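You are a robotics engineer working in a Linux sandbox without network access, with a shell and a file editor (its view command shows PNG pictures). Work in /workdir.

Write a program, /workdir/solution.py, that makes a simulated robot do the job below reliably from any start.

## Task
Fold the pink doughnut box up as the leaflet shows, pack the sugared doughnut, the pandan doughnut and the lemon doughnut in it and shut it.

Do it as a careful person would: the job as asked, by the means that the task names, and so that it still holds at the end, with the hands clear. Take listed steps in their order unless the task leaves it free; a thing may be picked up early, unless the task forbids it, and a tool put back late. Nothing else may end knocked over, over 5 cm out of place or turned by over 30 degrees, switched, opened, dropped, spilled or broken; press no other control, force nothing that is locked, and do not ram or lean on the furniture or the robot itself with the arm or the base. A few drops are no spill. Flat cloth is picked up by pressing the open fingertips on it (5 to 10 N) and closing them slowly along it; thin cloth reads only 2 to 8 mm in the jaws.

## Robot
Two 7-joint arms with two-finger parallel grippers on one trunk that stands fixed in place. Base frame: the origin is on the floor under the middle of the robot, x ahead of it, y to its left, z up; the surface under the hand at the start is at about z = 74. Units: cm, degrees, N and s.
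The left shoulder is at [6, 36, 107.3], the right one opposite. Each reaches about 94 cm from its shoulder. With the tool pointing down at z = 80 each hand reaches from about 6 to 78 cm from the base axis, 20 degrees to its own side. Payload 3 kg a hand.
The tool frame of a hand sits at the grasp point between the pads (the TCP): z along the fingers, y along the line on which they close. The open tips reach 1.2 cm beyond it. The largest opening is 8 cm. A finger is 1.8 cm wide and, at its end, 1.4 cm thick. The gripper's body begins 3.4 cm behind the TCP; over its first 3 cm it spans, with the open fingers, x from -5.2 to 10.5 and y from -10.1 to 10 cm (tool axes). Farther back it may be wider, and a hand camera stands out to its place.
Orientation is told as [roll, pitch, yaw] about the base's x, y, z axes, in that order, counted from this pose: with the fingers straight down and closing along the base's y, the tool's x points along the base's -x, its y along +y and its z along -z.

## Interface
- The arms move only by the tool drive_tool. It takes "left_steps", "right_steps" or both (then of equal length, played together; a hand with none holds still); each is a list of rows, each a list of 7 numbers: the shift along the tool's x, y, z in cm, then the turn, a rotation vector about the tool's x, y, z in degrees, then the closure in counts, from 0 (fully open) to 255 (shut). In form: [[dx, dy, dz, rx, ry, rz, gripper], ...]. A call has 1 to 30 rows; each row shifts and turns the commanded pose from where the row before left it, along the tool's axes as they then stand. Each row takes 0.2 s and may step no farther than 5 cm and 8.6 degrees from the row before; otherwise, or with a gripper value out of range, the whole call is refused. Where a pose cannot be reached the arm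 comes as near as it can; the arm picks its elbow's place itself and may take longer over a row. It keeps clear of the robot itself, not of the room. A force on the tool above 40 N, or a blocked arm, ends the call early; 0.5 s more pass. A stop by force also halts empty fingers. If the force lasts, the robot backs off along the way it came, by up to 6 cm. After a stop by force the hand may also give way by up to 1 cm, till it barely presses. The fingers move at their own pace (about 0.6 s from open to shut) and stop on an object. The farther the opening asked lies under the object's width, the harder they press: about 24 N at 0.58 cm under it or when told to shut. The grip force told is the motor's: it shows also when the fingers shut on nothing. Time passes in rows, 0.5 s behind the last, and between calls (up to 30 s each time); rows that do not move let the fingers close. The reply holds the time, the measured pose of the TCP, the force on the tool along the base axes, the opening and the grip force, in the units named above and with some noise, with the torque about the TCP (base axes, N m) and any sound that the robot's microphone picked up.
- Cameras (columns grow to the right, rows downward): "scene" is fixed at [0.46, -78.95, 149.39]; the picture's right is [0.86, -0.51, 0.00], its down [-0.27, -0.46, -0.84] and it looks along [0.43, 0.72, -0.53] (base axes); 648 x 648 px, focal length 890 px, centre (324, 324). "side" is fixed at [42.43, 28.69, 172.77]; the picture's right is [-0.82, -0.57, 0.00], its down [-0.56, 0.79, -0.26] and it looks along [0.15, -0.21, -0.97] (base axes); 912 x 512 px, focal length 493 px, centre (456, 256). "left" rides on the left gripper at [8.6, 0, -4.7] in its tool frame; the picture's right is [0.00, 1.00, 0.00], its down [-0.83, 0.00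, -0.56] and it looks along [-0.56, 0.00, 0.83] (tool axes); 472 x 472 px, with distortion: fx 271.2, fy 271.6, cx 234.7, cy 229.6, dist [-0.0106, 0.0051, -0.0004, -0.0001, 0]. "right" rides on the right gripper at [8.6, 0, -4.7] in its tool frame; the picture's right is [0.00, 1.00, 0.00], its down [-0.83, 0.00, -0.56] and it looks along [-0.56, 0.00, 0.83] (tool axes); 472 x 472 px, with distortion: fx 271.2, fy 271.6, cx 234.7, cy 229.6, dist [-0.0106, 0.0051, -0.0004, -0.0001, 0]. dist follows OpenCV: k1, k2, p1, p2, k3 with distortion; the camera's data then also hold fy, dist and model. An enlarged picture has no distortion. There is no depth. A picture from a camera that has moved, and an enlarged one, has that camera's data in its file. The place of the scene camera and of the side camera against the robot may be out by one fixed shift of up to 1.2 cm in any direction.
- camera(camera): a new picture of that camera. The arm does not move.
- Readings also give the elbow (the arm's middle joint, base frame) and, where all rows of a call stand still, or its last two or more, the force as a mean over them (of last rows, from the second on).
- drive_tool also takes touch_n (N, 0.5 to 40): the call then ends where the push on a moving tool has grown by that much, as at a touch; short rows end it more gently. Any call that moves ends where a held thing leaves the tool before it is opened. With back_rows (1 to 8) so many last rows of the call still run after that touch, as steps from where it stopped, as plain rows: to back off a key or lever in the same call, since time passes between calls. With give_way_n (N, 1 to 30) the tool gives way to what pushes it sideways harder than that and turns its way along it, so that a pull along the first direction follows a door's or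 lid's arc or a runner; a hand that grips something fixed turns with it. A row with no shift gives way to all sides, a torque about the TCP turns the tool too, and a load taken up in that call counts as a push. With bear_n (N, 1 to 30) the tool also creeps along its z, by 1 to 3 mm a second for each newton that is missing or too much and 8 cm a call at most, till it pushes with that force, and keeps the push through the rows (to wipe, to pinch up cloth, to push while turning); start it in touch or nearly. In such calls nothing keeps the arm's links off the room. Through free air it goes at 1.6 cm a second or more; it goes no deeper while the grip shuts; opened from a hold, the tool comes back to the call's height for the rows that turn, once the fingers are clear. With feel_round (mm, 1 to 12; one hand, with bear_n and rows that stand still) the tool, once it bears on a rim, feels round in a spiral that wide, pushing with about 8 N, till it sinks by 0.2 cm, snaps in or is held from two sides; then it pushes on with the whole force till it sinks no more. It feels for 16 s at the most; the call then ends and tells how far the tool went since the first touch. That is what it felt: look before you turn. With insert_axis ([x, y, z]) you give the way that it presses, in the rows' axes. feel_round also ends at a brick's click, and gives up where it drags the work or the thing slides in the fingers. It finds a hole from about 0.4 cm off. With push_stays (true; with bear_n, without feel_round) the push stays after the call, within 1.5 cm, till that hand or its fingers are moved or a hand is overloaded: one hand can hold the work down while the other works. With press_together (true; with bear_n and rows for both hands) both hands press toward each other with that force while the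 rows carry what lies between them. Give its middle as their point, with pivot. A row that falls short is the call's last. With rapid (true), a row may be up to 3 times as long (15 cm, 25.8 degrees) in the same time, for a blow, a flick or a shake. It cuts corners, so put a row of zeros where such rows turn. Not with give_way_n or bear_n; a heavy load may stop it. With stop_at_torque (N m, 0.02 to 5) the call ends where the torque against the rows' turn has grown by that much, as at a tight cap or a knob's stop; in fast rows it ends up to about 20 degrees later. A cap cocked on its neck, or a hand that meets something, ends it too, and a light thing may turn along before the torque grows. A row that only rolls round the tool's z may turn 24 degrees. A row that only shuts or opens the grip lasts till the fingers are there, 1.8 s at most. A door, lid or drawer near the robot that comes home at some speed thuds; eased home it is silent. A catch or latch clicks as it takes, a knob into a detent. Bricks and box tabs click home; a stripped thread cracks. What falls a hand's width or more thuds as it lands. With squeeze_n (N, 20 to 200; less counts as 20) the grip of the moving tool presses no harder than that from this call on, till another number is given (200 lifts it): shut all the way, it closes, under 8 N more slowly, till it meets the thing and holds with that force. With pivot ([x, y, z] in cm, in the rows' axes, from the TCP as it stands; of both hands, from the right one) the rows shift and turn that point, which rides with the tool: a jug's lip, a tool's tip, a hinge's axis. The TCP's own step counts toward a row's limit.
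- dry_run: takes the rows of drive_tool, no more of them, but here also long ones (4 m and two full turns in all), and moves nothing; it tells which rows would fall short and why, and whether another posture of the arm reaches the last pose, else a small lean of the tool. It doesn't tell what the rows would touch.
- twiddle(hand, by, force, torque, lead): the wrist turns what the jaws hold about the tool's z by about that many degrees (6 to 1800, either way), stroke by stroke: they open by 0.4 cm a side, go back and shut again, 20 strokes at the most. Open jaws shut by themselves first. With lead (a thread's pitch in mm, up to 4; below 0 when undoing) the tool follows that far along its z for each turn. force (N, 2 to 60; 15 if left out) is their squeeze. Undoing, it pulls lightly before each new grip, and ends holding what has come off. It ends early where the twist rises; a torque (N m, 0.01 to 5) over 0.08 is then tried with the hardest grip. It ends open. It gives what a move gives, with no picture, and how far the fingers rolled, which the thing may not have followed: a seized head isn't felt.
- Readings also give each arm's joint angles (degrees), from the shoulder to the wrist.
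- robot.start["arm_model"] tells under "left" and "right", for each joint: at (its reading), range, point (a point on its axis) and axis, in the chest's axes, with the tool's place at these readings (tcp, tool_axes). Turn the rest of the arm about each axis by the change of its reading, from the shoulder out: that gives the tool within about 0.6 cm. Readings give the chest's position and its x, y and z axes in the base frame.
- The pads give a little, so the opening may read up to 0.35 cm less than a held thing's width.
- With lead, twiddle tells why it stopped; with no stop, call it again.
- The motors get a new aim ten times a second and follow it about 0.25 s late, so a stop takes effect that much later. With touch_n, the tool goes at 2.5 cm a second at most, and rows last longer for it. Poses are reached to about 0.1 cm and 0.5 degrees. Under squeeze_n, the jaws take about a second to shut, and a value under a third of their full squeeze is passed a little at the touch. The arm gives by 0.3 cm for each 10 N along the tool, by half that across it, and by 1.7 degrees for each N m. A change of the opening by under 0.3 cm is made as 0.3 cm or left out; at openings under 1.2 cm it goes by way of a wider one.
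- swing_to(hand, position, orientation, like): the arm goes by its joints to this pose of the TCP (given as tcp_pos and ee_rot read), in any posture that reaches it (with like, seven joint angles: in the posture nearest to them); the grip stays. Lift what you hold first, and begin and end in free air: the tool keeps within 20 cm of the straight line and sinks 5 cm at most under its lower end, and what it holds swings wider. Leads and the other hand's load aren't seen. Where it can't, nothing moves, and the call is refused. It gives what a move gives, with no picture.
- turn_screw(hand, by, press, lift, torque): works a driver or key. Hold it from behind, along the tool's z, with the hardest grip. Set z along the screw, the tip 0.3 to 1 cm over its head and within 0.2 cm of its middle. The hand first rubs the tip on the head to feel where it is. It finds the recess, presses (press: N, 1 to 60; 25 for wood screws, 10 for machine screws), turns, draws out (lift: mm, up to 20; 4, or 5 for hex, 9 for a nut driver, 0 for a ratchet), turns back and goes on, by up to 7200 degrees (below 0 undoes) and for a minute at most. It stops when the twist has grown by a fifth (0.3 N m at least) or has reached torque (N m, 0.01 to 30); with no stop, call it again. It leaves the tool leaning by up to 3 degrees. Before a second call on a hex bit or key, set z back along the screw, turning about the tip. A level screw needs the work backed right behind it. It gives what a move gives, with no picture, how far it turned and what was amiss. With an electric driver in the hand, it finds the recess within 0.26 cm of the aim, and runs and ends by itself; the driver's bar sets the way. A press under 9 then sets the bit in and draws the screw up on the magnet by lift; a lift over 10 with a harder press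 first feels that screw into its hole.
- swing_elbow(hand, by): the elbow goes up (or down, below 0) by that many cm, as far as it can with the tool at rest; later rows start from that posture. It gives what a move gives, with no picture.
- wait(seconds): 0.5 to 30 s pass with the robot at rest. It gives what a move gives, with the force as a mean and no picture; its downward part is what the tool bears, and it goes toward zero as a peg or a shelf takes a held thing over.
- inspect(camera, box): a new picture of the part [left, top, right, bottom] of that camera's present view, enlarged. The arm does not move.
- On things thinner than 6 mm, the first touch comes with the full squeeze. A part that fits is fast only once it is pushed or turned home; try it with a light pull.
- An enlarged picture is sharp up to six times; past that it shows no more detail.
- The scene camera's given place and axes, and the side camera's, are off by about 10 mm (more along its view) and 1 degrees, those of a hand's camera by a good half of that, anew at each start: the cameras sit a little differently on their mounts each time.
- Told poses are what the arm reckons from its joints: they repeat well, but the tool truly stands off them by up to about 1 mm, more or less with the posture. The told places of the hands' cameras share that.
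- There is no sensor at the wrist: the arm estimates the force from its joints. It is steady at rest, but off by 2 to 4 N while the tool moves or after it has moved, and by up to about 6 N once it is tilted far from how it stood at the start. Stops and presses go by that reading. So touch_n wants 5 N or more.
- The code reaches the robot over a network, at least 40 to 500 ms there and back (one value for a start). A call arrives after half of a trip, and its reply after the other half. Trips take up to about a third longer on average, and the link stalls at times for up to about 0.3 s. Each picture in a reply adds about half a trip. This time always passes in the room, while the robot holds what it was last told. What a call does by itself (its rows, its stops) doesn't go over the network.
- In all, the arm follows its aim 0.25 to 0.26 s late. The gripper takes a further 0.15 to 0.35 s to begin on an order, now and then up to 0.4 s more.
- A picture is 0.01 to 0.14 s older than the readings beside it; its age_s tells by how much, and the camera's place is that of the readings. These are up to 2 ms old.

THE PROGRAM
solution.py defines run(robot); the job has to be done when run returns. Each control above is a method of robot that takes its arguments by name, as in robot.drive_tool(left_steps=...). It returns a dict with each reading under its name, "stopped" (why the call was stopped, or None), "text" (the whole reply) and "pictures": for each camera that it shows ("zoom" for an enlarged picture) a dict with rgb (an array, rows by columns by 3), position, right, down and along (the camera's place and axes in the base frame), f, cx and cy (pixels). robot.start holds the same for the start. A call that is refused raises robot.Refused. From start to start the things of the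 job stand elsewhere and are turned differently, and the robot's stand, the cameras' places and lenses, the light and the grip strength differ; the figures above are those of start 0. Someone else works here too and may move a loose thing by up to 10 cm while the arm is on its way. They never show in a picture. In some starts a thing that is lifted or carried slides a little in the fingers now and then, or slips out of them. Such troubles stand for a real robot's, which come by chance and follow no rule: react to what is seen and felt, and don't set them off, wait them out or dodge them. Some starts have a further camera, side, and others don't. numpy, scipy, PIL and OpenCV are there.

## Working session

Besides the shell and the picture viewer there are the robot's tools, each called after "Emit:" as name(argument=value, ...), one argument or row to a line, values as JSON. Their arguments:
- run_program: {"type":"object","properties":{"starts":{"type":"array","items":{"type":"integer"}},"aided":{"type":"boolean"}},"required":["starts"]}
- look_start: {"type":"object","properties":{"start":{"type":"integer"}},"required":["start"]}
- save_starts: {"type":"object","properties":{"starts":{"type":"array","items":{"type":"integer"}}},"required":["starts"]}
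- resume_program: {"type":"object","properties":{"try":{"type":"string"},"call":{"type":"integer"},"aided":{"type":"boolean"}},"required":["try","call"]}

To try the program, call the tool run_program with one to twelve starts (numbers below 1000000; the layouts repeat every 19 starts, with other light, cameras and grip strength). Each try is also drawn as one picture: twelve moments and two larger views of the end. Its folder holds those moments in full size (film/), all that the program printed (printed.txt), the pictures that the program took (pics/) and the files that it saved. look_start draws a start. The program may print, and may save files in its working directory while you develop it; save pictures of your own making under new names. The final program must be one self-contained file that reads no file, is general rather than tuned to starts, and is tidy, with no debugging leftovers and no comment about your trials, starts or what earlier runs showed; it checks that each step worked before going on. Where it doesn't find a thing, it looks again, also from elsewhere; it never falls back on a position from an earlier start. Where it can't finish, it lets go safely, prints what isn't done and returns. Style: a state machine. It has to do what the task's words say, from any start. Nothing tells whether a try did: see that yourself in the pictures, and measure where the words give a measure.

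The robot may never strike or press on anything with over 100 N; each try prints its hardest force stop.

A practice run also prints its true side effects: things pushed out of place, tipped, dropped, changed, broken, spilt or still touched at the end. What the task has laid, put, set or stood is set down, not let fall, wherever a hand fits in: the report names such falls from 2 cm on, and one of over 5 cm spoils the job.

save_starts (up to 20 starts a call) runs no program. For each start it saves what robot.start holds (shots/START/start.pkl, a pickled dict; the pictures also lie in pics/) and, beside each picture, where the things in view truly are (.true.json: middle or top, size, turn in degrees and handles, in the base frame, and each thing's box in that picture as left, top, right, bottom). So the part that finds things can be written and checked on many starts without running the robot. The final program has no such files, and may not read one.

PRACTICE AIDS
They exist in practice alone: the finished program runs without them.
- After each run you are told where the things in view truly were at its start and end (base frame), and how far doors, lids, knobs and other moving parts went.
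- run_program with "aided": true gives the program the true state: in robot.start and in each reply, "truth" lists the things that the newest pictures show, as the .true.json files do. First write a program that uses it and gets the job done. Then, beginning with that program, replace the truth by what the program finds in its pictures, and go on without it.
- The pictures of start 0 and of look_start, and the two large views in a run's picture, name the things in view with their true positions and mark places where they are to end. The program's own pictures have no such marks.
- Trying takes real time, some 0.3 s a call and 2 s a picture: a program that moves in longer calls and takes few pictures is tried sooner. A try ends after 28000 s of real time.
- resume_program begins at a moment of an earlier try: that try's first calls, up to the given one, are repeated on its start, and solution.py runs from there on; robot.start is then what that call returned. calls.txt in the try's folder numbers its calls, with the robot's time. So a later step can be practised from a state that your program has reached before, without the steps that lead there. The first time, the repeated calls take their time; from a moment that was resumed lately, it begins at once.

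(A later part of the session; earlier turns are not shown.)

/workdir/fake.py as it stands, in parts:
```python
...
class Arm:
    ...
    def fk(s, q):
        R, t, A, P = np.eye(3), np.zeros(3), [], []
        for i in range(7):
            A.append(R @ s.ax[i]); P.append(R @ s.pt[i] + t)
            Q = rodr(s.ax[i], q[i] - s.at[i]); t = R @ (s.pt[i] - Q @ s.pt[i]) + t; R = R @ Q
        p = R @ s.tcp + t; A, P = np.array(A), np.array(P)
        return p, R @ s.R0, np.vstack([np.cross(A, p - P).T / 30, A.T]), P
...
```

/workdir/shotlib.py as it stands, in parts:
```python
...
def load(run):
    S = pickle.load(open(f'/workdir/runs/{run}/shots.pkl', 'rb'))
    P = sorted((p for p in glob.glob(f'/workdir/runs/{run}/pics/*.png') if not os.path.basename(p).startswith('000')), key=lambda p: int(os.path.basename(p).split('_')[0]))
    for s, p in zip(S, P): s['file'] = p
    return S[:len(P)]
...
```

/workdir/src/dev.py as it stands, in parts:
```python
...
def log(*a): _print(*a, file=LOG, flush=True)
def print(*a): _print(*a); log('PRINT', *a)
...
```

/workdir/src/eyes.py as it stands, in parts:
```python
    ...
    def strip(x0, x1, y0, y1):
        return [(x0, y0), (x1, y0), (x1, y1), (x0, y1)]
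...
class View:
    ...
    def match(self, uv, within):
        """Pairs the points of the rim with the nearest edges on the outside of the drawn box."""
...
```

```bash
cd /workdir && cat w v lg; for s in 114 123 128; do echo == $s; grep -n -B3 -A1 "short" runs/073_start$s/log.txt | head -24 | cut -c1-260; done
```

```text
#!/bin/bash
# w run first last [width] [J] : log lines of calls first..last
awk -v a=$2 -v b=$3 '{n=($1=="!")?$2:$1; if (n ~ /^[0-9]+$/) c=n+0; if (c>=a && c<=b) print}' /workdir/runs/$1/log.txt | sed -E "$([ -z "$5" ] && echo 's/J\([^)]*\)//g;') s/\(the readings are.*//; s/; the commanded pose.*//; s/^([0-9]+) [a-z_]+\/([a-z_]+\/)?/\1 /; s/ box\(-?0\.[0-2],-?0\.[0-2],0\.[12]\)y-?[01]\??//" | cut -c1-${4:-150}
#!/bin/bash
# v run pattern [width] : log lines without joint angles
sed -E 's/J\([^)]*\)//g; s/\(the readings are.*//; s/; the commanded pose.*//' /workdir/runs/$1*/log.txt | sed -n "$2" | cut -c1-${3:-170}
#!/bin/bash
cut -c1-${1:-200} $(ls -d /workdir/runs/* | tail -1)/log.txt
== 114
251-265 raise_flap/post/settle* t782 R(21.3,-4.5,35.0)F(0,0,-1)w8.0J(32,-6,11,122,1,63,-23) box(-0.1,0.2,0.2)y0 
252-   look [ 0.04 -0.15] -0.1 [0.97] Router=35/30 
253-267 side_wall/tip_lid t785 R(7.2,-0.9,26.2)F(-0,1,-1)w0.0J(37,14,12,122,-24,19,-18) box(-0.0,0.2,0.2)y0 
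254:   ! 267 right hand out of reach, approached as far as the arm can: row 6 (row 6: the arm would meet the other arm; short by 1.1 cm and 0.0 degrees)
255-PRINT side_wall right: a pose is out of reach
--
267-280 side_wall/hold/pinch_front t808 L(-5.5,-5.8,5.0)F(-1,-0,8)w0.3J(24,17,-11,147,60,27,-141) box(-0.1,-0.3,0.1)y-1 
268-   look [ 0.06 -0.02] 0.5 [0.97] 
269-282 side_wall/tip_lid t812 R(7.2,-0.8,26.0)F(0,1,-1)w0.0J(37,14,11,120,-30,21,-9) box(-0.1,0.0,0.2)y-1 
270:   ! 282 right hand out of reach, approached as far as the arm can: row 6 (row 6: the arm would meet the other arm; short by 1.1 cm and 0.0 degrees)
271-PRINT side_wall right: a pose is out of reach
--
284-296 side_wall/hold/pinch_front t837 L(-5.6,-5.6,5.1)F(-1,1,9)w0.3J(11,16,0,147,53,25,-139) box(-0.2,0.0,0.2)y0 
285-   look [ 0.07 -0.19] 0.5 [0.98] 
286-298 side_wall/tip_lid t840 R(7.4,-0.8,25.3)F(-1,2,-3)w0.0J(39,15,10,120,-31,22,-6) box(-0.1,0.2,0.2)y-0 
287:   ! 298 right hand out of reach, approached as far as the arm can: row 5 (row 5: the arm would meet the other arm; short by 0.4 cm and 0.0 degrees)
288-PRINT side_wall right: a pose is out of reach
== 123
236-248 raise_flap/post t685 R(21.0,-5.7,35.0)F(-0,0,2)w8.0J(26,2,21,114,-1,65,-18) box(-0.1,0.1,0.2)y-0 
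237-   look [ 0.02 -0.07] -0.2 [0.98] Router=37/33 
238-250 side_wall/tip_lid t687 R(7.4,-0.8,26.0)F(-1,1,1)w0.0J(34,22,18,111,-29,24,-16) box(-0.0,0.1,0.2)y0 
239:   ! 250 right hand out of reach, approached as far as the arm can: row 6 (row 6: the arm would meet the other arm; short by 0.9 cm and 0.0 degrees)
240-PRINT side_wall right: a pose is out of reach
--
253-264 side_wall/hold/pinch_front t708 L(-5.6,-5.7,5.0)F(1,-2,10)w0.3J(3,15,3,150,57,23,-139) box(0.0,0.0,0.1)y0 
254-   look [-0.01 -0.13] 0.3 [0.97] 
255-266 side_wall/tip_lid t710 R(7.3,-0.9,25.3)F(0,1,1)w0.0J(33,22,18,111,-30,23,-15) box(0.0,0.1,0.1)y-0 
256:   ! 266 right hand out of reach, approached as far as the arm can: row 6 (row 6: the arm would meet the other arm; short by 0.4 cm and 0.0 degrees)
257-PRINT side_wall right: a pose is out of reach
--
269-279 side_wall/hold/pinch_front t730 L(-5.4,-5.8,5.0)F(-0,-3,10)w0.3J(10,15,-4,150,60,25,-141) box(-0.0,-0.1,0.1)y0 
270-   look [-0.13 -0.1 ] 0.4 [0.96] 
271-281 side_wall/tip_lid t732 R(7.3,-0.8,26.0)F(0,-0,1)w0.0J(32,22,20,111,-30,24,-16) box(0.1,0.1,0.2)y-0 
272:   ! 281 right hand out of reach, approached as far as the arm can: row 6 (row 6: the arm would meet the other arm; short by 1.1 cm and 0.0 degrees)
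273-PRINT side_wall right: a pose is out of reach
== 128
25-32 raise_front/lift_front/walk t38 R(3.08,-12.95,1.25)F(0,-4,0)w0.0J(33,33,10,128,-15,20,-13) box(-0.2,0.2,0.1)y1 
26-33 raise_front/lift_front/walk t39 R(3.09,-12.85,1.25)F(0,-8,2)w0.0J(33,33,10,128,-15,21,-13) box(-0.2,0.2,0.1)y1 
27-34 raise_front/lift_front/walk t40 R(3.02,-12.83,1.38)F(3,-5,0)w0.0J(42,32,1,128,-22,19,-4) box(-0.2,0.3,0.1)y1 front=2
28:   ! 34 right hand out of reach, approached as far as the arm can: row 4 (row 4: the arm would meet the other arm; short by 0.1 cm and 3.0 degrees)
29-PRINT raise_front: a pose is out of reach
--
55-61 raise_front/lift_front/walk t79 R(3.10,-12.93,1.18)F(-0,-4,1)w0.0J(42,33,2,128,-3,20,-21) box(-0.2,0.3,0.1)y0 
56-62 raise_front/lift_front/walk t80 R(3.10,-12.89,1.18)F(0,-7,2)w0.0J(42,33,2,128,-3,20,-21) box(-0.2,0.3,0.1)y0 
57-63 raise_front/lift_front/walk t81 R(3.06,-12.83,1.44)F(1,-6,-1)w0.0J(53,33,-8,128,-10,18,-12) box(-0.2,0.3,0.1)y0 
58:   ! 63 right hand out of reach, approached as far as the arm can: row 4 (row 4: the arm would meet the other arm; short by 0.1 cm and 3.0 degrees)
59-PRINT raise_front: a pose is out of reach
--
86-91 raise_front/lift_front/walk t124 R(3.17,-12.95,1.22)F(1,-3,-1)w0.0J(39,33,4,127,-7,20,-20) box(-0.1,0.2,0.1)y0 
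87-92 raise_front/lift_front/walk t124 R(3.18,-12.91,1.19)F(0,-6,-1)w0.0J(39,33,4,127,-7,20,-20) box(-0.1,0.2,0.1)y0 
88-93 raise_front/lift_front/walk t126 R(3.08,-12.87,1.50)F(2,-5,-3)w0.0J(51,33,-6,128,-15,18,-8) box(-0.1,0.2,0.1)y0 front=4
89:   ! 93 right hand out of reach, approached as far as the arm can: row 4 (row 4: the arm would meet the other arm; short by 0.1 cm and 3.0 degrees)
90-PRINT raise_front: a pose is out of reach
```

```bash
cd /workdir && for s in 114 115 116 119 120 123 124 125 126 127 128 129; do echo == $s $(grep -c "look" runs/073_start$s/log.txt) looks; grep -E "look.*NET" runs/073_start$s/log.txt | cut -c1-200; done; echo; cat runs/073_start*/log.txt | grep "^   look" | python3 -c "
import sys,re,numpy as np
D=[]
for l in sys.stdin:
    m=re.match(r'\s+look \[\s*([-\d.]+)\s+([-\d.]+)\s*\] ([-\d.]+) \[(.*?)\]',l)
    if m: D.append([float(m.group(i)) for i in (1,2,3)]+[max(map(float,m.group(4).split(','))) if m.group(4) else 0])
D=np.array(D); print(len(D), np.abs(D).mean(0), np.percentile(np.abs(D),[50,90,97,100],axis=0), np.sort(D[:,3])[:10])
"
```

```text
== 114 29 looks
== 115 29 looks
== 116 32 looks
== 119 33 looks
== 120 29 looks
== 123 29 looks
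== 124 29 looks
   look [ 0.13 -0.05] -0.3 [0.53, 0.97] RfrontE=-4/94 RbackE=93/75 NET
== 125 31 looks
== 126 32 looks
== 127 33 looks
== 128 5 looks
== 129 31 looks

342 [0.11111111 0.12856725 0.29795322 0.95751462] [[0.1    0.11   0.3    0.96  ]
 [0.21   0.26   0.6    0.98  ]
 [0.2977 0.3377 0.9    0.99  ]
 [0.37   0.4    1.2    0.99  ]] [0.84 0.88 0.89 0.89 0.89 0.89 0.9  0.9  0.9  0.9 ]
```

```bash
cd /workdir && grep -h "^   look" runs/073_start*/log.txt | grep -oE "[LR]?[a-zA-Z]+=-?[0-9]+/-?[0-9]+" | python3 -c "
import sys,collections,numpy as np
D=collections.defaultdict(list)
for l in sys.stdin:
    n,v=l.strip().split('='); a,b=map(int,v.split('/')); D[n].append((a,b))
for n,v in D.items(): print(n,len(v),' '.join(f'{a}/{b}' for a,b in v[:40]))
"; cat clear.py | head -80
```

```text
front 31 25/27 85/86 24/26 83/84 3/1 0/1 25/27 83/85 24/26 83/85 23/27 85/85 25/26 83/84 23/26 85/86 1/1 25/26 84/85 -1/0 -1/0 25/26 83/84 25/27 84/85 1/1 1/1 0/1 1/1 24/26 82/84
back 11 91/88 90/88 90/88 89/87 90/88 85/85 90/88 89/88 91/88 91/87 92/89
RfrontE 21 99/92 99/92 99/92 90/91 99/90 99/90 99/90 99/90 99/89 99/89 99/89 99/89 99/89 99/89 99/89 99/92 -4/94 90/92 102/97 96/91 96/91
RbackE 11 75/76 81/80 84/80 81/76 75/74 84/80 93/75 84/74 84/81 81/80 75/75
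LfrontE 18 96/94 96/92 93/92 93/89 96/93 93/90 96/95 96/93 96/92 96/91 96/86 96/86 96/86 96/94 96/86 96/86 96/86 96/86
LbackE 12 84/81 81/79 81/81 78/77 80/90 81/79 81/80 84/85 84/83 84/83 84/81 84/82
Louter 30 37/34 90/90 37/33 90/90 37/33 89/90 37/34 49/50 48/50 90/90 37/33 89/90 37/33 89/90 37/32 89/90 37/33 90/90 36/33 90/90 37/33 49/51 48/51 87/90 37/33 88/90 90/90 50/52 50/52 50/51
Router 30 35/30 33/30 30/30 34/31 33/31 33/31 35/31 34/31 33/31 34/30 34/30 33/30 35/31 34/31 34/31 37/33 36/33 36/33 35/31 34/31 33/31 36/30 35/30 32/30 34/30 35/30 33/30 35/31 35/31 35/31
Rinner 20 -1/1 -2/1 -2/1 -2/1 0/1 -1/1 1/1 3/1 0/1 2/1 2/1 3/1 2/1 3/1 1/1 3/1 0/1 1/1 -3/1 -2/1
Rtop 22 2/8 8/8 2/4 2/4 0/6 2/6 -2/8 -3/7 -2/7 -2/7 0/7 -1/7 -1/6 -3/6 -1/6 0/6 0/9 3/9 -3/6 -1/6 1/6 -1/6
"""Offline clearance of a hand against the box's panels (box frame = base frame)."""
import numpy as np, cv2
def rot(axis, a):
    axis = np.array(axis, float); axis /= np.linalg.norm(axis)
    return cv2.Rodrigues(axis * np.radians(a))[0]
def mirror(P): return [(-x, y) for x, y in P]
EAR = [(10.5,11.95),(13.3,11.75),(15.75,10.35),(15.75,6.4),(15.35,6.0),(10.5,6.0)]
WING = [(9.7,22.45),(15.3,20.45),(15.3,17.05),(14.3,15.6),(13.3,14.4),(12.3,13.4),(10.7,12.55),(9.7,12.4)]
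R = lambda x0, x1, y0, y1: [(x0,y0),(x1,y0),(x1,y1),(x0,y1)]
P = {'base': (None, None, None, R(-10.82,10.82,-5.65,5.65)),
     'front': ('base', (0,-5.65), (-1,0), R(-10.5,10.5,-12.15,-5.65)),
     'back': ('base', (0,5.65), (1,0), R(-10.5,10.5,5.65,12.16)),
     'lid': ('back', (0,12.16), (1,0), R(-9.8,9.8,12.16,23.11)),
     'tuck': ('lid', (0,23.11), (1,0), [(-9.27,23.11),(9.27,23.11),(9.27,26.6),(8.57,28.3),(6.87,29),(-6.87,29),(-8.57,28.3),(-9.27,26.6)])}
for s, k in (('R', 1), ('L', -1)):
    m = (lambda Q: Q) if k > 0 else mirror
    P[s+'frontE'] = ('front', (k*10.5,0), (0,-k), m([(x,-y) for x, y in EAR]))
    P[s+'backE'] = ('back', (k*10.5,0), (0,-k), m(EAR))
    P[s+'outer'] = ('base', (k*10.82,0), (0,-k), m(R(10.82,17.34,-5.8,5.8)))
    P[s+'top'] = (s+'outer', (k*17.34,0), (0,-k), m(R(17.34,18,-5.4,5.4)))
    P[s+'inner'] = (s+'top', (k*18,0), (0,-k), m(R(18,24.4,-5.3,5.3)))
    P[s+'wing'] = ('lid', (k*9.7,0), (0,-k), m(WING))
def samples(poly, d=.3):
    poly = np.array(poly, np.float32); out = []
    for a, b in zip(poly, np.roll(poly, -1, 0)):
        n = int(np.linalg.norm(b - a) / d) + 1; out += [a + (b - a) * i / n for i in range(n)]
    lo, hi = poly.min(0), poly.max(0)
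    out += [(x, y) for x in np.arange(lo[0], hi[0], 2*d) for y in np.arange(lo[1], hi[1], 2*d) if cv2.pointPolygonTest(poly, (float(x), float(y)), False) > 0]
    return np.c_[np.array(out), np.full(len(out), .125)]
PTS = {n: samples(v[3]) for n, v in P.items()}
FOLDED = dict(front=90, back=90, **{s+n: 90 for s in 'RL' for n in ('frontE','backE','outer','top','inner')})
def place(ang):
    T = {}
    for n, (par, pt, ax, _) in P.items():
        if par is None: T[n] = (np.eye(3), np.zeros(3)); continue
        Q = rot([*ax, 0], ang.get(n, 0)); c = np.array([*pt, .125]); R0, t0 = T[par]
        T[n] = (R0 @ Q, R0 @ (c - Q @ c) + t0)
    return {n: PTS[n] @ T[n][0].T + T[n][1] for n in P}
def sbox(p, lo, hi):
    q = np.maximum(np.array(lo) - p, p - np.array(hi))
def parts(p, w):
    a = p.copy(); a[:, 1] = abs(a[:, 1]) - w / 2
    s = a.copy(); s[:, 1] -= np.interp(-s[:, 2], [.5, 2.2], [0, 1.22])
    b = p.copy(); b[:, 0] = abs(b[:, 0]) - np.interp(-b[:, 2], [3.4, 6], [2, 3.1])
    A, B = np.array([3, 0, -9.]), np.array([9.3, 0, -6.4]); t = np.clip((p - A) @ (B - A) / ((B - A) @ (B - A)), 0, 1)
    cyl = np.c_[np.hypot(p[:, 0], p[:, 1]), 0 * p[:, 0], p[:, 2]]
    return {'tip': sbox(a, [-.88, 0, -.5], [.88, 1.38, 1.25]), 'finger': sbox(s, [-.88, 0, -3.4], [.88, 1.38, -.5]),
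            'body': sbox(b, [-9, -10.2, -12.6], [0, 10.2, -3.4]), 'black': sbox(p, [-5.2, -1.6, -8.9], [-2.7, 1.6, -4.6]),
            'cam': np.linalg.norm(p - B, axis=1) - 2, 'stalk': np.linalg.norm(p - A - t[:, None] * (B - A), axis=1) - .6,
            'wrist': sbox(cyl, [-9, -9, -30], [5.5, 9, -12.6])}
TABLE = np.array([(x, y, 0) for x in np.arange(-45, 45, .7) for y in np.arange(-35, 35, .7)])
def clearance(pose, w, ang, limit=1.0, extra={}):
    out = []
    for n, Q in {**place(ang), 'table': TABLE, **extra}.items():
        for k, d in parts((Q - pose.p) @ pose.R, w).items():
            m = d.min() - (.125 if n in P else 0)
            if m < limit: out.append((round(float(m), 1), k, n))
    return ' '.join(f'{k}/{n}:{m}' for m, k, n in sorted(out))
```

```bash
cd /workdir && cat fake.py t5.py; grep -h "would meet" runs/*/log.txt | sed -E 's/.*\(row [0-9]+: //' | sed -E 's/short by.*//' | sort | uniq -c
```

```text
"""Kinematics-only stand-in for the robot: follows rows by differential IK and notes where it falls short."""
import pickle, numpy as np
from scipy.spatial.transform import Rotation as Rot
S0 = pickle.load(open('/workdir/shots/5/start.pkl', 'rb'))
def rodr(k, a):
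    K = np.array([[0, -k[2], k[1]], [k[2], 0, -k[0]], [-k[1], k[0], 0]])
    return np.eye(3) + np.sin(a) * K + (1 - np.cos(a)) * K @ K
def logR(R):
    v = np.array([R[2, 1] - R[1, 2], R[0, 2] - R[2, 0], R[1, 0] - R[0, 1]]) / 2
    s = np.linalg.norm(v); a = np.arctan2(s, (np.trace(R) - 1) / 2)
    return v if s < 1e-9 else v * a / s
class Arm:
    def __init__(s, hand):
        m = S0['arm_model'][hand]; s.at = np.radians(m['at']); s.ax = np.array(m['axis']); s.ax /= np.linalg.norm(s.ax, axis=1)[:, None]
        s.pt = np.array(m['point']) + [0, 0, 107.29]; s.rng = np.radians(m['range']); s.tcp = np.array(S0[hand + '_tcp_pos'])
        s.R0 = Rot.from_matrix(np.array(m['tool_axes']).T).as_matrix(); s.q = s.at.copy(); s.p, s.R = s.fk(s.q)[:2]
    def fk(s, q):
        R, t, A, P = np.eye(3), np.zeros(3), [], []
        for i in range(7):
            A.append(R @ s.ax[i]); P.append(R @ s.pt[i] + t)
            Q = rodr(s.ax[i], q[i] - s.at[i]); t = R @ (s.pt[i] - Q @ s.pt[i]) + t; R = R @ Q
        p = R @ s.tcp + t; A, P = np.array(A), np.array(P)
        return p, R @ s.R0, np.vstack([np.cross(A, p - P).T / 30, A.T]), P
    def solve(s, p, R):
        q = s.q.copy(); lo, hi = s.rng.T.copy(); lo[3] = np.radians(27); mid, half = (lo + hi) / 2, (hi - lo) / 2
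        for it in range(25):
            pp, RR, J, P = s.fk(q); e = np.r_[(p - pp) / 30, logR(R @ RR.T)]
            if it > 1 and np.abs(e).max() < 1e-3: break
            free = np.ones(7)
            for _ in range(2):
                Jf = J * free; G = Jf.T @ np.linalg.inv(Jf @ Jf.T + 1e-3 * np.eye(6))
                u = (q - mid) / half; pull = -.1 * u ** 7 * (it < 2); pull[2] -= .01 * q[2] * (it < 2)
                dq = G @ e + (np.eye(7) - G @ Jf) @ (pull * free)
                hit = ((q + dq < lo) | (q + dq > hi)) & ((q <= lo + 1e-6) | (q >= hi - 1e-6))
                if not hit.any(): break
                free[hit] = 0
            q = np.clip(q + dq * min(1, .3 / max(1e-9, np.abs(dq).max())), lo, hi)
        s.jump = np.degrees(np.abs(q - s.q).max()); s.q = q; s.P = P
        return np.linalg.norm(e[:3]) * 30, np.degrees(np.linalg.norm(e[3:]))
class Fake:
    Refused = RuntimeError
    def __init__(s):
        s.arms = {h: Arm(h) for h in ('left', 'right')}; s.w = {'left': 8, 'right': 8}; s.n = 0; s.clock = 0; s.reset(); s.start = s.reply(); s.trace = []
    def reset(s): s.worst = {h: dict(short=0, reach=0, jump=0, margin=999, joint=0) for h in s.arms}
    def reply(s):
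        r = dict(stopped=None, text='', clock=s.clock)
        for h, a in s.arms.items():
            r.update({h + '_tcp_pos': a.p, h + '_ee_rot': Rot.from_matrix(a.R @ np.diag([-1., 1, -1])).as_euler('xyz', degrees=True), h + '_wrist_force': np.zeros(3),
                      h + '_grip_width': s.w[h], h + '_grip_force': 2., h + '_joint angles': np.degrees(a.q)})
        return r
    def wait(s, seconds): s.clock += seconds; return s.reply()
    def swing_to(s, hand, position, orientation, like):
        s.swings = getattr(s, "swings", 0) + 1
        a = s.arms[hand]; a.q = np.radians(like)
        for _ in range(4): a.solve(a.p, a.R)
        return s.reply()
    def drive_tool(s, **kw):
        for h, a in s.arms.items():
            for row in kw.get(h + '_steps', []):
                a.p = a.p + a.R @ row[:3]; a.R = a.R @ Rot.from_rotvec(row[3:6], degrees=True).as_matrix(); s.w[h] = 8 * (1 - row[6] / 255)
                d, t = a.solve(a.p, a.R); W = s.worst[h]
                m = np.degrees(np.minimum(a.q - a.rng[:, 0], a.rng[:, 1] - a.q))
                if m.min() < W['margin']: W['margin'], W['joint'] = m.min(), m.argmin() + 1
                W['short'] = max(W['short'], d, t / 3); W['reach'] = max(W['reach'], np.linalg.norm(a.P[4] - a.P[0])); W['jump'] = max(W['jump'], a.jump)
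                s.trace.append((h, a.p, a.R, s.w[h]))
        return s.reply()
    def brief(s):
        out = ' '.join(f"{h[0].upper()}:r{W['reach']:.0f}" + (f" SHORT{W['short']:.1f}" if W['short'] > .15 else '') + (f" j{W['joint']}m{W['margin']:.0f}" if W['margin'] < 8 else '') + (f" jump{W['jump']:.0f}" if W['jump'] > 30 else '') for h, W in s.worst.items() if W['reach'])
        s.reset(); return out
import sys,time,re,json,glob; sys.path.insert(0,'/workdir')
from fake import *
for f in ('core','aided','eyes','moves','job'): exec(open(f'/workdir/src/{f}.py').read())
import fake
def layout(i):
    T={}
    for f in glob.glob(f'/workdir/shots/{i}/pics/*.true.json'):
        for t in json.load(open(f))['things']: T[t['name']]=t
    return {n: np.array(T[n+' doughnut']['centre']) for n in ('sugared','pandan','lemon')}
FAR=[50,54.5,51,54,51,53,54,54.5,58,53,49.5,53.5,52,52.5,53,53,56.5,53,54]
def free_depth(*a): return EDGES[I]+FAR[I]
class Eyes(Eyes):
    def views(s): return [0,0]
    def find_doughnut(s,n): return True
    def find_doughnuts(s): s.doughnuts=layout(I); return True
    def look(s,*f): pass
    def find_blank(s,v): b=BLANKS[I]; s.box=Frame([b[0],b[1],74],b[2]); return True
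class F2(Fake):
    def reply(s):
        r=super().reply()
        for h in SIDE:
            if s.w[h]==0: r[h+"_grip_width"]=.6
        r['text']='click' if s.n % 50 > 46 else ''; s.n += 1; return r
    def drive_tool(s,**kw):
        r=super().drive_tool(**kw); b=s.brief()
        names,fr=[],sys._getframe(1)
        while fr.f_code.co_name!='run':
            if fr.f_code.co_name not in ('go','move'): names.append(fr.f_code.co_name)
            fr=fr.f_back
        b=' '.join(x for x in re.split(' (?=[LR]:)',b) if re.search('SHORT|r7[12]',x))
        if b: OUT.append(('/'.join(names[::-1]),b))
        if names[0]=='tow': OUT.append(('to',str(np.round(s.arms['left'].p[:2]))))
        return r
for I in eval(sys.argv[1]):
    OUT=[]; j=Job(F2()); print=lambda *a:OUT.append(('P',a[0])) if 'shut.' not in a[0] else 0; j.run(); del print
    seen={}
    for n,b in OUT: seen.setdefault(n,[]).append(b)
    print(I,j.box.o[:2],' | '.join(f'{n} {b[0] if n!="to" else b[1::2] if 0 else sorted(set(b))}' for n,b in seen.items()))
     87 the arm would meet the other arm; 
      5 the arm would meet the robot's body; 
      1 {'the arm would meet the other arm': 0, 'joint 7 at its end (1 is at the shoulder)': 1, 'joint 2, 7 at its end (1 is at the shoulder)': 2, "the arm would meet the robot's body": 3, 'joint 2, 4 at its end (1 is at the shoulder)': 4, 'joint 4 at its end (1 is at the shoulder)': 5, 'the arm is stretched': 6}
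```

```bash
cd /workdir && ./w 073_start114 255 268 220 J; ./w 073_start128 14 35 220 J
```

```text
255 walk t743 R(25.31,0.12,1.27)F(4,0,-2)w0.0J(38,32,-2,129,2,19,-59) 
256 walk t744 R(25.21,0.17,1.27)F(5,2,-1)w0.0J(38,32,-2,129,2,19,-59) 
257 walk t746 R(25.15,0.19,1.26)F(8,1,-0)w0.0J(38,32,-2,129,2,19,-59) 
258 walk t749 R(24.99,-0.41,1.60)F(6,2,-1)w0.0J(56,33,-16,135,2,6,-37) box(-0.3,0.1,0.1)y-1 
259 lift_flap t752 R(23.38,-0.06,6.43)F(2,1,-2)w0.0J(-9,34,43,138,19,2,-79) box(-0.3,0.2,0.2)y0 Rinner=14 Router=14 Rtop=15
260 lift_flap t755 R(16.58,-0.04,12.18)F(6,2,-4)w0.0J(3,27,39,131,22,10,-71) box(-0.3,0.3,0.3)y0t1 Rinner=9 Router=56 Rtop=18 Rwing=1
261 lift_flap t771  box(-0.3,0.3,0.3)y0t1 
262 lift_flap t773 R(23.24,-0.01,6.13)F(-1,0,-3)w0.0J(-8,34,42,137,21,2,-81) back=88 RbackE=80 Rinner=1 Router=30 Rtop=8
263 lift_flap t777 R(29.96,-0.03,11.99)F(-1,1,-2)w8.0J(42,13,-10,138,4,29,33) 
264 post t780 R(21.3,-4.5,35.0)F(-0,-0,-2)w8.0J(48,-5,-5,122,-1,63,-22) 
265 settle* t782 R(21.3,-4.5,35.0)F(0,0,-1)w8.0J(32,-6,11,122,1,63,-23) 
   look [ 0.04 -0.15] -0.1 [0.97] Router=35/30 
267 tip_lid t785 R(7.2,-0.9,26.2)F(-0,1,-1)w0.0J(37,14,12,122,-24,19,-18) 
   ! 267 right hand out of reach, approached as far as the arm can: row 6 (row 6: the arm would meet the other arm; short by 1.1 cm and 0.0 degrees)
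PRINT side_wall right: a pose is out of reach
268 withdraw t786 R(7.2,-0.9,26.1)F(-0,1,-1)w0.0J(36,14,12,122,-24,19,-18) 
14 approach t17 L(0.2,7.0,21.8)F(0,1,-0)w8.0J(11,-6,13,154,30,9,-36) 
15 approach t19 L(0.4,6.8,5.8)F(1,-0,0)w8.0J(-25,38,53,144,56,-27,-75) 
   look [ 0.24 -0.19] -0.8 [0.95] 
17 press t20 L(0.4,6.9,2.6)F(1,2,1)w8.0J(-22,43,48,143,47,-30,-69) 
18 press t22 L(0.4,6.8,1.8)F(-3,1,13)w8.0J(-20,44,45,143,43,-30,-65) 
19 press t23 L(0.4,6.8,1.8)F(-4,0,21)w8.0J(-20,44,45,143,42,-30,-65) 
20 press t23 L(0.4,6.8,1.8)F(-5,-0,24)w8.0J(-20,44,45,143,42,-30,-64) 
21 at_front t26 R(11.2,-22.7,11.0)F(1,-1,1)w0.0J(20,11,11,144,-4,26,-25) 
22 lift_front t27 R(3.05,-14.36,3.87)F(1,-2,1)w0.0J(31,28,11,132,-14,21,-14) 
23 walk t29 R(3.07,-14.50,1.66)F(0,-0,2)w0.0J(32,31,10,131,-15,19,-13) 
24 walk t31 R(3.06,-14.46,1.20)F(-2,-3,8)w0.0J(32,32,9,131,-15,18,-13) 
25 walk t32 R(3.08,-14.44,1.29)F(0,-1,1)w0.0J(32,32,9,131,-15,19,-13) 
26 walk t33 R(3.09,-13.97,1.25)F(0,-1,0)w0.0J(32,32,9,130,-15,19,-13) 
27 walk t34 R(3.09,-13.59,1.25)F(0,-1,-1)w0.0J(33,32,10,129,-15,19,-13) 
28 walk t35 R(3.12,-13.49,1.20)F(1,-1,0)w0.0J(33,33,10,129,-15,20,-13) 
29 walk t36 R(3.08,-13.29,1.27)F(1,-1,-1)w0.0J(33,33,10,129,-15,20,-13) 
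30 walk t37 R(3.11,-13.13,1.21)F(0,-1,1)w0.0J(33,33,10,128,-15,20,-13) 
31 walk t38 R(3.07,-12.98,1.24)F(1,-1,0)w0.0J(33,33,10,128,-15,20,-13) 
32 walk t38 R(3.08,-12.95,1.25)F(0,-4,0)w0.0J(33,33,10,128,-15,20,-13) 
33 walk t39 R(3.09,-12.85,1.25)F(0,-8,2)w0.0J(33,33,10,128,-15,21,-13) 
34 walk t40 R(3.02,-12.83,1.38)F(3,-5,0)w0.0J(42,32,1,128,-22,19,-4) box(-0.2,0.3,0.1)y1 front=2
   ! 34 right hand out of reach, approached as far as the arm can: row 4 (row 4: the arm would meet the other arm; short by 0.1 cm and 3.0 degrees)
PRINT raise_front: a pose is out of reach
35 withdraw t41 L(0.4,6.9,1.8)F(-4,1,23)w8.0J(-20,44,45,143,42,-30,-64) box(-0.2,0.3,0.1)y1 
```

```bash
cd /workdir && cat > /tmp/sc1.py <<'EOF'
import sys,re,glob; sys.path.insert(0,'/workdir')
from fake import *
A={h:Arm(n) for h,n in (('L','left'),('R','right'))}
def pts(h,q):
    p,R,_,P=A[h].fk(np.radians(q))
    return p,R,P
ev=[];ok=[]
for f in sorted(glob.glob('/workdir/runs/0[4-9]*/log.txt')):
    J={}; prev=None
    for l in open(f):
        m=re.findall(r'([LR])\([^)]*\)F\([^)]*\)w[\d.]+J\(([^)]*)\)',l)
        if m:
            if prev and len(J)==2: ok.append(prev)
            for h,q in m: J[h]=np.array(list(map(float,q.split(','))))
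            prev=(f.split('/')[-2],l.split()[0],l.split()[1],dict(J)) if len(J)==2 else None
        elif 'would meet the other' in l and prev:
            ev.append(prev); prev=None
import pickle; pickle.dump((ev,ok),open('/tmp/sc.pkl','wb'))
print(len(ev),len(ok))
np.set_printoptions(precision=1,suppress=True,linewidth=200)
seen=set()
for f,n,tag,J in ev:
    if (tag,f[:3]) in seen: continue
    seen.add((tag,f[:3]))
    print(f,n,tag)
    for h in 'LR':
        p,R,P=pts(h,J[h]); print('  ',h,J[h],'tcp',p,'z',R[:,2],'x',R[:,0],'elbow',P[3],'wrist',P[4],P[5],P[6])
EOF
python3 /tmp/sc1.py
```

```text
78 10389
061_start5 33 wing/hold/approach
   L [ 10. -20.  -9. 136.  -3.  64. -87.] tcp [ 49.9  35.7 109.5] z [-0. -0. -1.] x [-0.  1. -0.] elbow [  3.1  37.8 139.8] wrist [ 41.2  36.3 130.2] [ 41.2  36.3 130.2] [ 49.9  35.8 119.5]
   R [ 47.  27.  10.  78.  -3.  73. -35.] tcp [ 46.4  21.7 109.8] z [-0.   0.1 -1. ] x [ 0.  -1.  -0.1] elbow [ 19.7 -19.2 131.8] wrist [ 41.5  13.3 130. ] [ 41.5  13.3 130. ] [ 46.4  21.2 119.7]
062_start5 155 shut/post
   L [ 13. -21. -12. 136.  -5.  65. -86.] tcp [ 49.5  36.2 109.9] z [-0.  0. -1.] x [-0.  1.  0.] elbow [  2.7  38.5 139.7] wrist [ 40.9  36.7 130.7] [ 40.9  36.7 130.7] [ 49.6  36.1 119.9]
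   R [ 73.  24. -18.  94.   8.  62.  45.] tcp [ 41.9  20.7 102.5] z [ 0.  0. -1.] x [-1.  -0.1 -0. ] elbow [ 14.3 -17.6 133. ] wrist [ 36.3  13.3 123. ] [ 36.3  13.3 123. ] [ 41.8  20.5 112.5]
062_start5 156 recover/withdraw/post
   L [ 13. -21. -12. 136.  -5.  65. -86.] tcp [ 49.5  36.2 109.9] z [-0.  0. -1.] x [-0.  1.  0.] elbow [  2.7  38.5 139.7] wrist [ 40.9  36.7 130.7] [ 40.9  36.7 130.7] [ 49.6  36.1 119.9]
   R [ 73.  25. -18.  94.   8.  62.  45.] tcp [ 41.9  20.6 101.4] z [ 0.  0. -1.] x [-1.  -0.1 -0. ] elbow [ 14.4 -17.2 132.6] wrist [ 36.4  13.6 122. ] [ 36.4  13.6 122. ] [ 41.8  20.6 111.4]
062_start5 159 give_up/withdraw/post
   L [ 13. -21. -12. 136.  -5.  65. -86.] tcp [ 49.5  36.2 109.9] z [-0.  0. -1.] x [-0.  1.  0.] elbow [  2.7  38.5 139.7] wrist [ 40.9  36.7 130.7] [ 40.9  36.7 130.7] [ 49.6  36.1 119.9]
   R [ 73.  25. -18.  94.   8.  62.  45.] tcp [ 41.9  20.6 101.4] z [ 0.  0. -1.] x [-1.  -0.1 -0. ] elbow [ 14.4 -17.2 132.6] wrist [ 36.4  13.6 122. ] [ 36.4  13.6 122. ] [ 41.8  20.6 111.4]
063_start5 35 tuck/fold_tuck
   L [  32.   16.  -15.  150.   73.   24. -140.] tcp [44.2 25.7 78.7] z [ 0.  -0.3 -0.9] x [-0.   0.9 -0.3] elbow [ 21.   29.1 135.5] wrist [ 38.6  26.2 100.5] [ 38.6  26.2 100.5] [44.1 29.1 88.1]
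   R [ 43.  28.   2.  90.  11.  52. -54.] tcp [ 55.8  16.4 102. ] z [ 0.   0.2 -1. ] x [ 0.  -1.  -0.2] elbow [ 22.  -20.7 131.3] wrist [ 48.7   6.  120.6] [ 48.7   6.  120.6] [ 55.7  14.  111.7]
065_start13 15 front_wall/lift_front
   L [  43.   31.  -30.  134.   48.   49. -172.] tcp [46.6 24.7 75.6] z [-0.4 -0.2 -0.9] x [ 0.7  0.5 -0.4] elbow [ 25.2  23.7 130.7] wrist [46.9 26.3 98. ] [46.9 26.3 98. ] [50.1 27.2 84.6]
   R [ 28.   6.  30. 119.  -4.  56.  12.] tcp [ 36.4  11.3 102.5] z [ 0. -0. -1.] x [-0.7 -0.7  0. ] elbow [ 13.3 -27.5 138. ] wrist [ 32.    3.8 123.2] [ 32.    3.8 123.2] [ 36.4  11.3 112.5]
065_start13 35 recover/withdraw
   L [ 54. -19. -40. 139. -15.  56.  24.] tcp [ 50.3  26.3 104.2] z [ 0.  0. -1.] x [-1. -0. -0.] elbow [  7.8  42.6 139.2] wrist [ 42.   29.9 124.8] [ 42.   29.9 124.8] [ 50.2  26.3 114.2]
   R [ 45.  24.  24. 109. -12.  50.  75.] tcp [30.1 21.6 93.6] z [-0. -0. -1.] x [-1.  0.  0.] elbow [ 17.6 -19.7 133.1] wrist [ 28.   13.2 114.3] [ 28.   13.2 114.3] [ 30.2  21.6 103.6]
065_start13 39 give_up/withdraw
   L [ 54. -19. -40. 139. -15.  56.  24.] tcp [ 50.3  26.3 104.2] z [ 0.  0. -1.] x [-1. -0. -0.] elbow [  7.8  42.6 139.2] wrist [ 42.   29.9 124.8] [ 42.   29.9 124.8] [ 50.2  26.3 114.2]
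   R [ 45.  24.  24. 109. -12.  50.  75.] tcp [30.1 21.6 93.6] z [-0. -0. -1.] x [-1.  0.  0.] elbow [ 17.6 -19.7 133.1] wrist [ 28.   13.2 114.3] [ 28.   13.2 114.3] [ 30.2  21.6 103.6]
068_start13 204 side_wall/roll_flap/clamp
   L [ 54.  23. -34. 147.  57.  11. -32.] tcp [49.7 29.2 79.8] z [ 0.1  0.  -1. ] x [-1.  -0.  -0.1] elbow [ 20.7  23.6 133.7] wrist [39.4 24.4 99.2] [39.4 24.4 99.2] [48.2 29.2 89.7]
   R [ 44.  38.   9. 115.  30.  14. -68.] tcp [45.2 14.2 78.6] z [-0.   0.3 -0.9] x [ 0.  -0.9 -0.3] elbow [ 23.7 -17.1 127.2] wrist [37.1  4.2 97. ] [37.1  4.2 97. ] [45.3 10.9 88. ]
068_start13 206 recover/withdraw
   L [ 62.  19. -43. 150.  50.  13. -27.] tcp [49.  29.3 82. ] z [ 0.1  0.  -1. ] x [-1.  -0.  -0.1] elbow [ 18.5  24.5 135.2] wrist [ 38.4  25.2 101.4] [ 38.4  25.2 101.4] [47.7 29.3 91.9]
   R [ 44.  38.   9. 115.  30.  14. -68.] tcp [45.2 14.2 78.6] z [-0.   0.3 -0.9] x [ 0.  -0.9 -0.3] elbow [ 23.7 -17.1 127.2] wrist [37.1  4.2 97. ] [37.1  4.2 97. ] [45.3 10.9 88. ]
071_start12 252 side_wall/hold/approach
   L [ -10.  -37.  -24.  148.  -15.   67. -114.] tcp [ 35.3  57.9 108.9] z [ 0. -0. -1.] x [ 0.  1. -0.] elbow [ -7.4  37.  137.1] wrist [ 27.   54.4 129.6] [ 27.   54.4 129.6] [ 35.2  57.9 118.9]
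   R [ 56.  29.  24.  96. -21.  40.  20.] tcp [ 23.2  35.1 100.7] z [ 0.1  0.3 -0.9] x [-0.3 -0.9 -0.3] elbow [ 15.5 -16.  131.3] wrist [ 20.9  20.5 117.6] [ 20.9  20.5 117.6] [ 22.   32.1 110.2]
071_start12 254 recover/withdraw
   L [ -10.  -37.  -24.  148.  -16.   67. -114.] tcp [ 35.2  58.1 108.9] z [ 0.  0. -1.] x [0. 1. 0.] elbow [ -7.4  37.  137.1] wrist [ 27.   54.4 129.6] [ 27.   54.4 129.6] [ 35.1  58.  118.9]
   R [ 56.  28.  24.  97. -21.  40.  20.] tcp [ 22.9  34.7 101. ] z [ 0.1  0.3 -0.9] x [-0.3 -0.9 -0.3] elbow [ 15.2 -16.3 131.7] wrist [ 20.6  20.1 118. ] [ 20.6  20.1 118. ] [ 21.7  31.7 110.5]
071_start12 261 give_up/withdraw
   L [  -5.  -38.  -28.  148.  -19.   68. -111.] tcp [ 35.2  57.9 108.6] z [-0.  0. -1.] x [0. 1. 0.] elbow [ -8.   38.7 136.7] wrist [ 27.1  54.6 129.3] [ 27.1  54.6 129.3] [ 35.3  57.8 118.6]
   R [ 55.  26.  24.  99. -20.  39.  20.] tcp [ 23.6  33.9 101.9] z [ 0.1  0.3 -0.9] x [-0.3 -0.9 -0.3] elbow [ 15.1 -17.2 132.4] wrist [ 21.   19.1 118.6] [ 21.   19.1 118.6] [ 22.4  30.8 111.3]
071_start14 246 side_wall/let_go
   L [ 20.  21.  -8. 150.  31.   2. -18.] tcp [49.6 32.1 77.9] z [ 0.1  0.  -1. ] x [-1.  -0.  -0.1] elbow [ 24.2  30.6 133.9] wrist [38.5 29.3 97.3] [38.5 29.3 97.3] [48.2 32.1 87.8]
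   R [ 32.  37.  21. 113.   3.  17. -45.] tcp [45.3 17.3 83. ] z [-0.   0.3 -0.9] x [-0.  -0.9 -0.3] elbow [ 25.8 -20.2 127.9] wrist [ 39.1   4.4 100.3] [ 39.1   4.4 100.3] [45.3 13.9 92.4]
071_start4 99 turn_blank/tow/hold
   L [ -9.   3.  26. 174. -29.   3.   1.] tcp [31.6 23.6 80. ] z [ 0. -0. -1.] x [-0.7  0.7 -0. ] elbow [ 15.5  33.8 138.5] wrist [ 25.3  30.  100.6] [ 25.3  30.  100.6] [31.5 23.6 90. ]
   R [ 39.   6.  26. 118.  -3.  57. -52.] tcp [ 30.4  14.9 103. ] z [-0. -0. -1.] x [ 0.5 -0.9  0. ] elbow [ 12.  -26.5 137.9] wrist [ 27.    6.9 123.7] [ 27.    6.9 123.7] [ 30.4  15.  113. ]
072_start1 43 front_wall/at_front
   L [  30.   39.  -24.  115.   32.   57. -177.] tcp [55.9 27.8 75.8] z [-0.4 -0.1 -0.9] x [ 0.9  0.3 -0.4] elbow [ 30.   26.  127.1] wrist [56.5 28.7 98.3] [56.5 28.7 98.3] [59.9 29.3 84.9]
   R [ 38.   2.  23. 126.  -1.  52.  45.] tcp [ 32.   10.7 100.9] z [ 0.  0. -1.] x [-1.  -0.3 -0. ] elbow [ 10.9 -28.1 138.6] wrist [ 27.8   2.9 121.6] [ 27.8   2.9 121.6] [ 32.   10.7 110.9]
072_start31 336 side_wall/stand_rolled_flap
   L [  47.   16.  -34.  152.   74.   30. -146.] tcp [43.2 28.5 79.2] z [ 0.  -0.4 -0.9] x [ 0.   0.9 -0.4] elbow [ 19.8  28.  135.8] wrist [ 38.3  28.9 101.1] [ 38.3  28.9 101.1] [43.2 32.  88.6]
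   R [ 32.  22.  16. 117. -17.  39.  61.] tcp [47.6  8.4 90.5] z [ 0.1 -0.  -1. ] x [-1.   0.  -0.1] elbow [ 21.1 -23.9 133.6] wrist [ 41.    0.9 110.6] [ 41.    0.9 110.6] [ 46.6   8.4 100.4]
072_start31 338 recover/withdraw
   L [  47.   16.  -34.  152.   74.   30. -146.] tcp [43.2 28.5 79.2] z [ 0.  -0.4 -0.9] x [ 0.   0.9 -0.4] elbow [ 19.8  28.  135.8] wrist [ 38.3  28.9 101.1] [ 38.3  28.9 101.1] [43.2 32.  88.6]
   R [ 32.  22.  16. 117. -17.  38.  61.] tcp [47.8  8.7 90.7] z [ 0.1  0.  -1. ] x [-1.   0.  -0.1] elbow [ 21.1 -23.9 133.6] wrist [ 41.    0.9 110.6] [ 41.    0.9 110.6] [ 46.7   8.6 100.6]
072_start31 353 give_up/withdraw
   L [  57.   20.  -45.  151.   76.   35. -149.] tcp [43.4 29.3 78.9] z [-0.  -0.3 -0.9] x [ 0.   0.9 -0.3] elbow [ 19.8  25.5 135. ] wrist [ 38.9  29.6 100.9] [ 38.9  29.6 100.9] [43.5 32.8 88.3]
   R [ 33.  21.  16. 117. -17.  40.  63.] tcp [46.9  8.9 91.3] z [ 0.1 -0.  -1. ] x [-1.   0.  -0.1] elbow [ 20.5 -23.9 134. ] wrist [ 40.3   1.5 111.5] [ 40.3   1.5 111.5] [ 45.8   9.  101.3]
073_start114 267 side_wall/tip_lid
   L [  19.   16.   -4.  149.   63.   24. -139.] tcp [44.9 25.7 78.7] z [-0.  -0.3 -0.9] x [ 0.1  0.9 -0.3] elbow [ 21.9  31.1 135.4] wrist [ 39.4  27.1 100.5] [ 39.4  27.1 100.5] [45.2 29.2 88.1]
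   R [ 37.  14.  12. 122. -24.  19. -18.] tcp [48.1 13.4 99.3] z [ 0.4  0.3 -0.9] x [ 0.  -1.  -0.3] elbow [ 17.3 -25.3 136. ] wrist [ 38.1  -0.  114.3] [ 38.1  -0.  114.3] [ 44.5  10.6 108.2]
073_start125 33 raise_front/lift_front/walk
   L [-34.  42.  38. 138.  40. -22. -65.] tcp [57.7 36.2 75.2] z [ 0.4 -0.1 -0.9] x [-0.9  0.2 -0.4] elbow [ 30.4  46.3 126.4] wrist [44.  31.9 92.5] [44.  31.9 92.5] [53.7 37.4 84.3]
   R [ 38.  56.  12.  82. -26.  41. -20.] tcp [55.9 16.9 75.8] z [ 0.1 -0.  -1. ] x [-0.1 -1.   0. ] elbow [ 29.1 -15.7 118.3] wrist [49.2  9.6 95.9] [49.2  9.6 95.9] [54.5 17.2 85.6]
```

```bash
cd /workdir && cat > /tmp/sc2.py <<'EOF'
import sys,re,glob,pickle; sys.path.insert(0,'/workdir')
from fake import *
np.set_printoptions(precision=1,suppress=True,linewidth=220)
A={h:Arm(n) for h,n in (('L','left'),('R','right'))}
ev,ok=pickle.load(open('/tmp/sc.pkl','rb'))
NAMES=['upper','fore','wrist','flange','bar','finger','cam']
def parts(h,q):
    p,R,_,P=A[h].fk(np.radians(q)); z=R[:,2]
    top=p-z*((p-P[5])@z)
    seg=lambda a,b,n=8: a+np.linspace(0,1,n)[:,None]*(b-a)
    return [seg(P[1],P[3]),seg(P[3],P[4]),seg(P[4],top),seg(top,p-10*z),seg(p-7*z-7*R[:,1],p-7*z+7*R[:,1]),seg(p-3*z,p),seg(p+R@[8.6,0,-6],p+R@[8.6,0,-6.1])]
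def D(J):
    a,b=np.array(parts('L',J['L'])),np.array(parts('R',J['R']))
    d=np.linalg.norm(a[:,None,:,None]-b[None,:,None,:],axis=-1).min((2,3)); return np.minimum(d,d.T)
E=np.array([D(e[3]) for e in ev]); O=np.array([D(e[3]) for e in ok[::1]])
pickle.dump((E,O),open('/tmp/sc2.pkl','wb'))
print(NAMES); print(np.percentile(O,0,axis=0)); print(np.percentile(O,.3,axis=0))
seen=set(); mn=np.percentile(O,.1,axis=0)
for e,d in zip(ev,E):
    if (e[2],e[0][:3]) in seen: continue
    seen.add((e[2],e[0][:3])); x=d-mn; idx=np.dstack(np.unravel_index(np.argsort(np.triu(x+100,0).ravel()+1e4*(np.tril(np.ones((7,7)),-1).ravel())),(7,7)))[0][:4]
    print(e[0],e[1],e[2],' '.join(f'{NAMES[i]}-{NAMES[j]}:{d[i,j]:.1f}({x[i,j]:+.1f})' for i,j in idx))
EOF
python3 /tmp/sc2.py
```

```text
['upper', 'fore', 'wrist', 'flange', 'bar', 'finger', 'cam']
[[30.2 17.6 15.8 15.8  9.6 17.1 17.5]
 [17.6 12.3 10.5 10.5 11.5 15.  16.2]
 [15.8 10.5 11.1  9.9  9.9  9.1 12.9]
 [15.8 10.5  9.9  9.9  9.9  9.1 12.3]
 [ 9.6 11.5  9.9  9.9  6.1  5.   6.9]
 [17.1 15.   9.1  9.1  5.   9.  13.7]
 [17.5 16.2 12.9 12.3  6.9 13.7 17.6]]
[[35.3 21.4 18.5 18.5 23.3 29.1 25. ]
 [21.4 15.7 12.7 13.  15.7 17.4 23. ]
 [18.5 12.7 14.1 13.8 14.8 16.4 19. ]
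 [18.5 13.  13.8 16.1 11.3 14.6 17.9]
 [23.3 15.7 14.8 11.3  9.6  9.5 15.4]
 [29.1 17.4 16.4 14.6  9.5 10.7 15.4]
 [25.  23.  19.  17.9 15.4 15.4 24.4]]
061_start5 33 wing/hold/approach flange-flange:15.0(-0.1) wrist-wrist:15.3(+2.5) wrist-flange:15.3(+3.0) flange-bar:14.6(+3.7)
062_start5 155 shut/post flange-flange:17.6(+2.5) bar-bar:11.4(+3.2) bar-finger:12.2(+3.8) flange-bar:15.7(+4.8)
062_start5 156 recover/withdraw/post flange-flange:17.4(+2.3) bar-finger:12.3(+3.9) bar-bar:12.2(+4.0) wrist-bar:16.4(+4.5)
062_start5 159 give_up/withdraw/post flange-flange:17.4(+2.3) bar-finger:12.3(+3.9) bar-bar:12.2(+4.0) wrist-bar:16.4(+4.5)
063_start5 35 tuck/fold_tuck fore-bar:17.6(+2.2) fore-finger:19.9(+3.4) wrist-bar:17.6(+5.8) fore-cam:26.8(+6.1)
065_start13 15 front_wall/lift_front fore-bar:11.5(-3.8) fore-finger:15.0(-1.5) upper-flange:18.3(+0.8) upper-wrist:18.3(+0.9)
065_start13 35 recover/withdraw wrist-cam:12.9(-3.8) flange-cam:12.3(-2.8) fore-cam:19.3(-1.4) upper-cam:22.5(+0.6)
065_start13 39 give_up/withdraw wrist-cam:12.9(-3.8) flange-cam:12.3(-2.8) fore-cam:19.3(-1.4) upper-cam:22.5(+0.6)
068_start13 204 side_wall/roll_flap/clamp flange-bar:11.9(+1.1) finger-cam:16.7(+1.7) bar-bar:10.4(+2.2) bar-finger:11.0(+2.6)
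068_start13 206 recover/withdraw flange-bar:11.8(+0.9) finger-cam:17.8(+2.7) bar-bar:11.0(+2.8) bar-finger:12.1(+3.7)
071_start12 252 side_wall/hold/approach upper-bar:9.8(-11.0) upper-finger:17.3(-10.6) upper-cam:17.5(-4.4) upper-flange:16.8(-0.7)
071_start12 254 recover/withdraw upper-bar:9.6(-11.2) upper-finger:17.1(-10.9) upper-cam:17.5(-4.3) upper-flange:16.6(-0.8)
071_start12 261 give_up/withdraw upper-bar:10.4(-10.4) upper-finger:17.7(-10.3) upper-cam:18.3(-3.6) upper-flange:17.6(+0.2)
071_start14 246 side_wall/let_go bar-finger:8.7(+0.3) finger-cam:15.6(+0.6) fore-bar:16.3(+0.9) fore-finger:18.7(+2.2)
071_start4 99 turn_blank/tow/hold wrist-finger:9.1(-4.1) flange-finger:9.1(-1.6) fore-finger:16.1(-0.4) wrist-bar:11.7(-0.1)
072_start1 43 front_wall/at_front upper-bar:19.0(-1.8) upper-finger:26.8(-1.2) upper-flange:16.4(-1.0) upper-wrist:16.4(-0.9)
072_start31 336 side_wall/stand_rolled_flap fore-cam:21.1(+0.3) fore-bar:16.5(+1.2) wrist-cam:21.1(+4.3) wrist-bar:16.5(+4.7)
072_start31 338 recover/withdraw fore-cam:20.8(+0.0) fore-bar:16.4(+1.0) wrist-cam:20.8(+4.1) wrist-bar:16.4(+4.6)
072_start31 353 give_up/withdraw fore-cam:20.7(-0.0) fore-bar:15.7(+0.4) wrist-bar:15.7(+3.9) wrist-cam:20.7(+4.0)
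073_start114 267 side_wall/tip_lid fore-finger:16.3(-0.3) fore-bar:15.1(-0.2) wrist-finger:16.3(+3.0) wrist-bar:15.1(+3.3)
073_start125 33 raise_front/lift_front/walk fore-bar:18.2(+2.8) flange-bar:13.8(+2.9) wrist-wrist:17.3(+4.5) bar-bar:12.9(+4.7)
```

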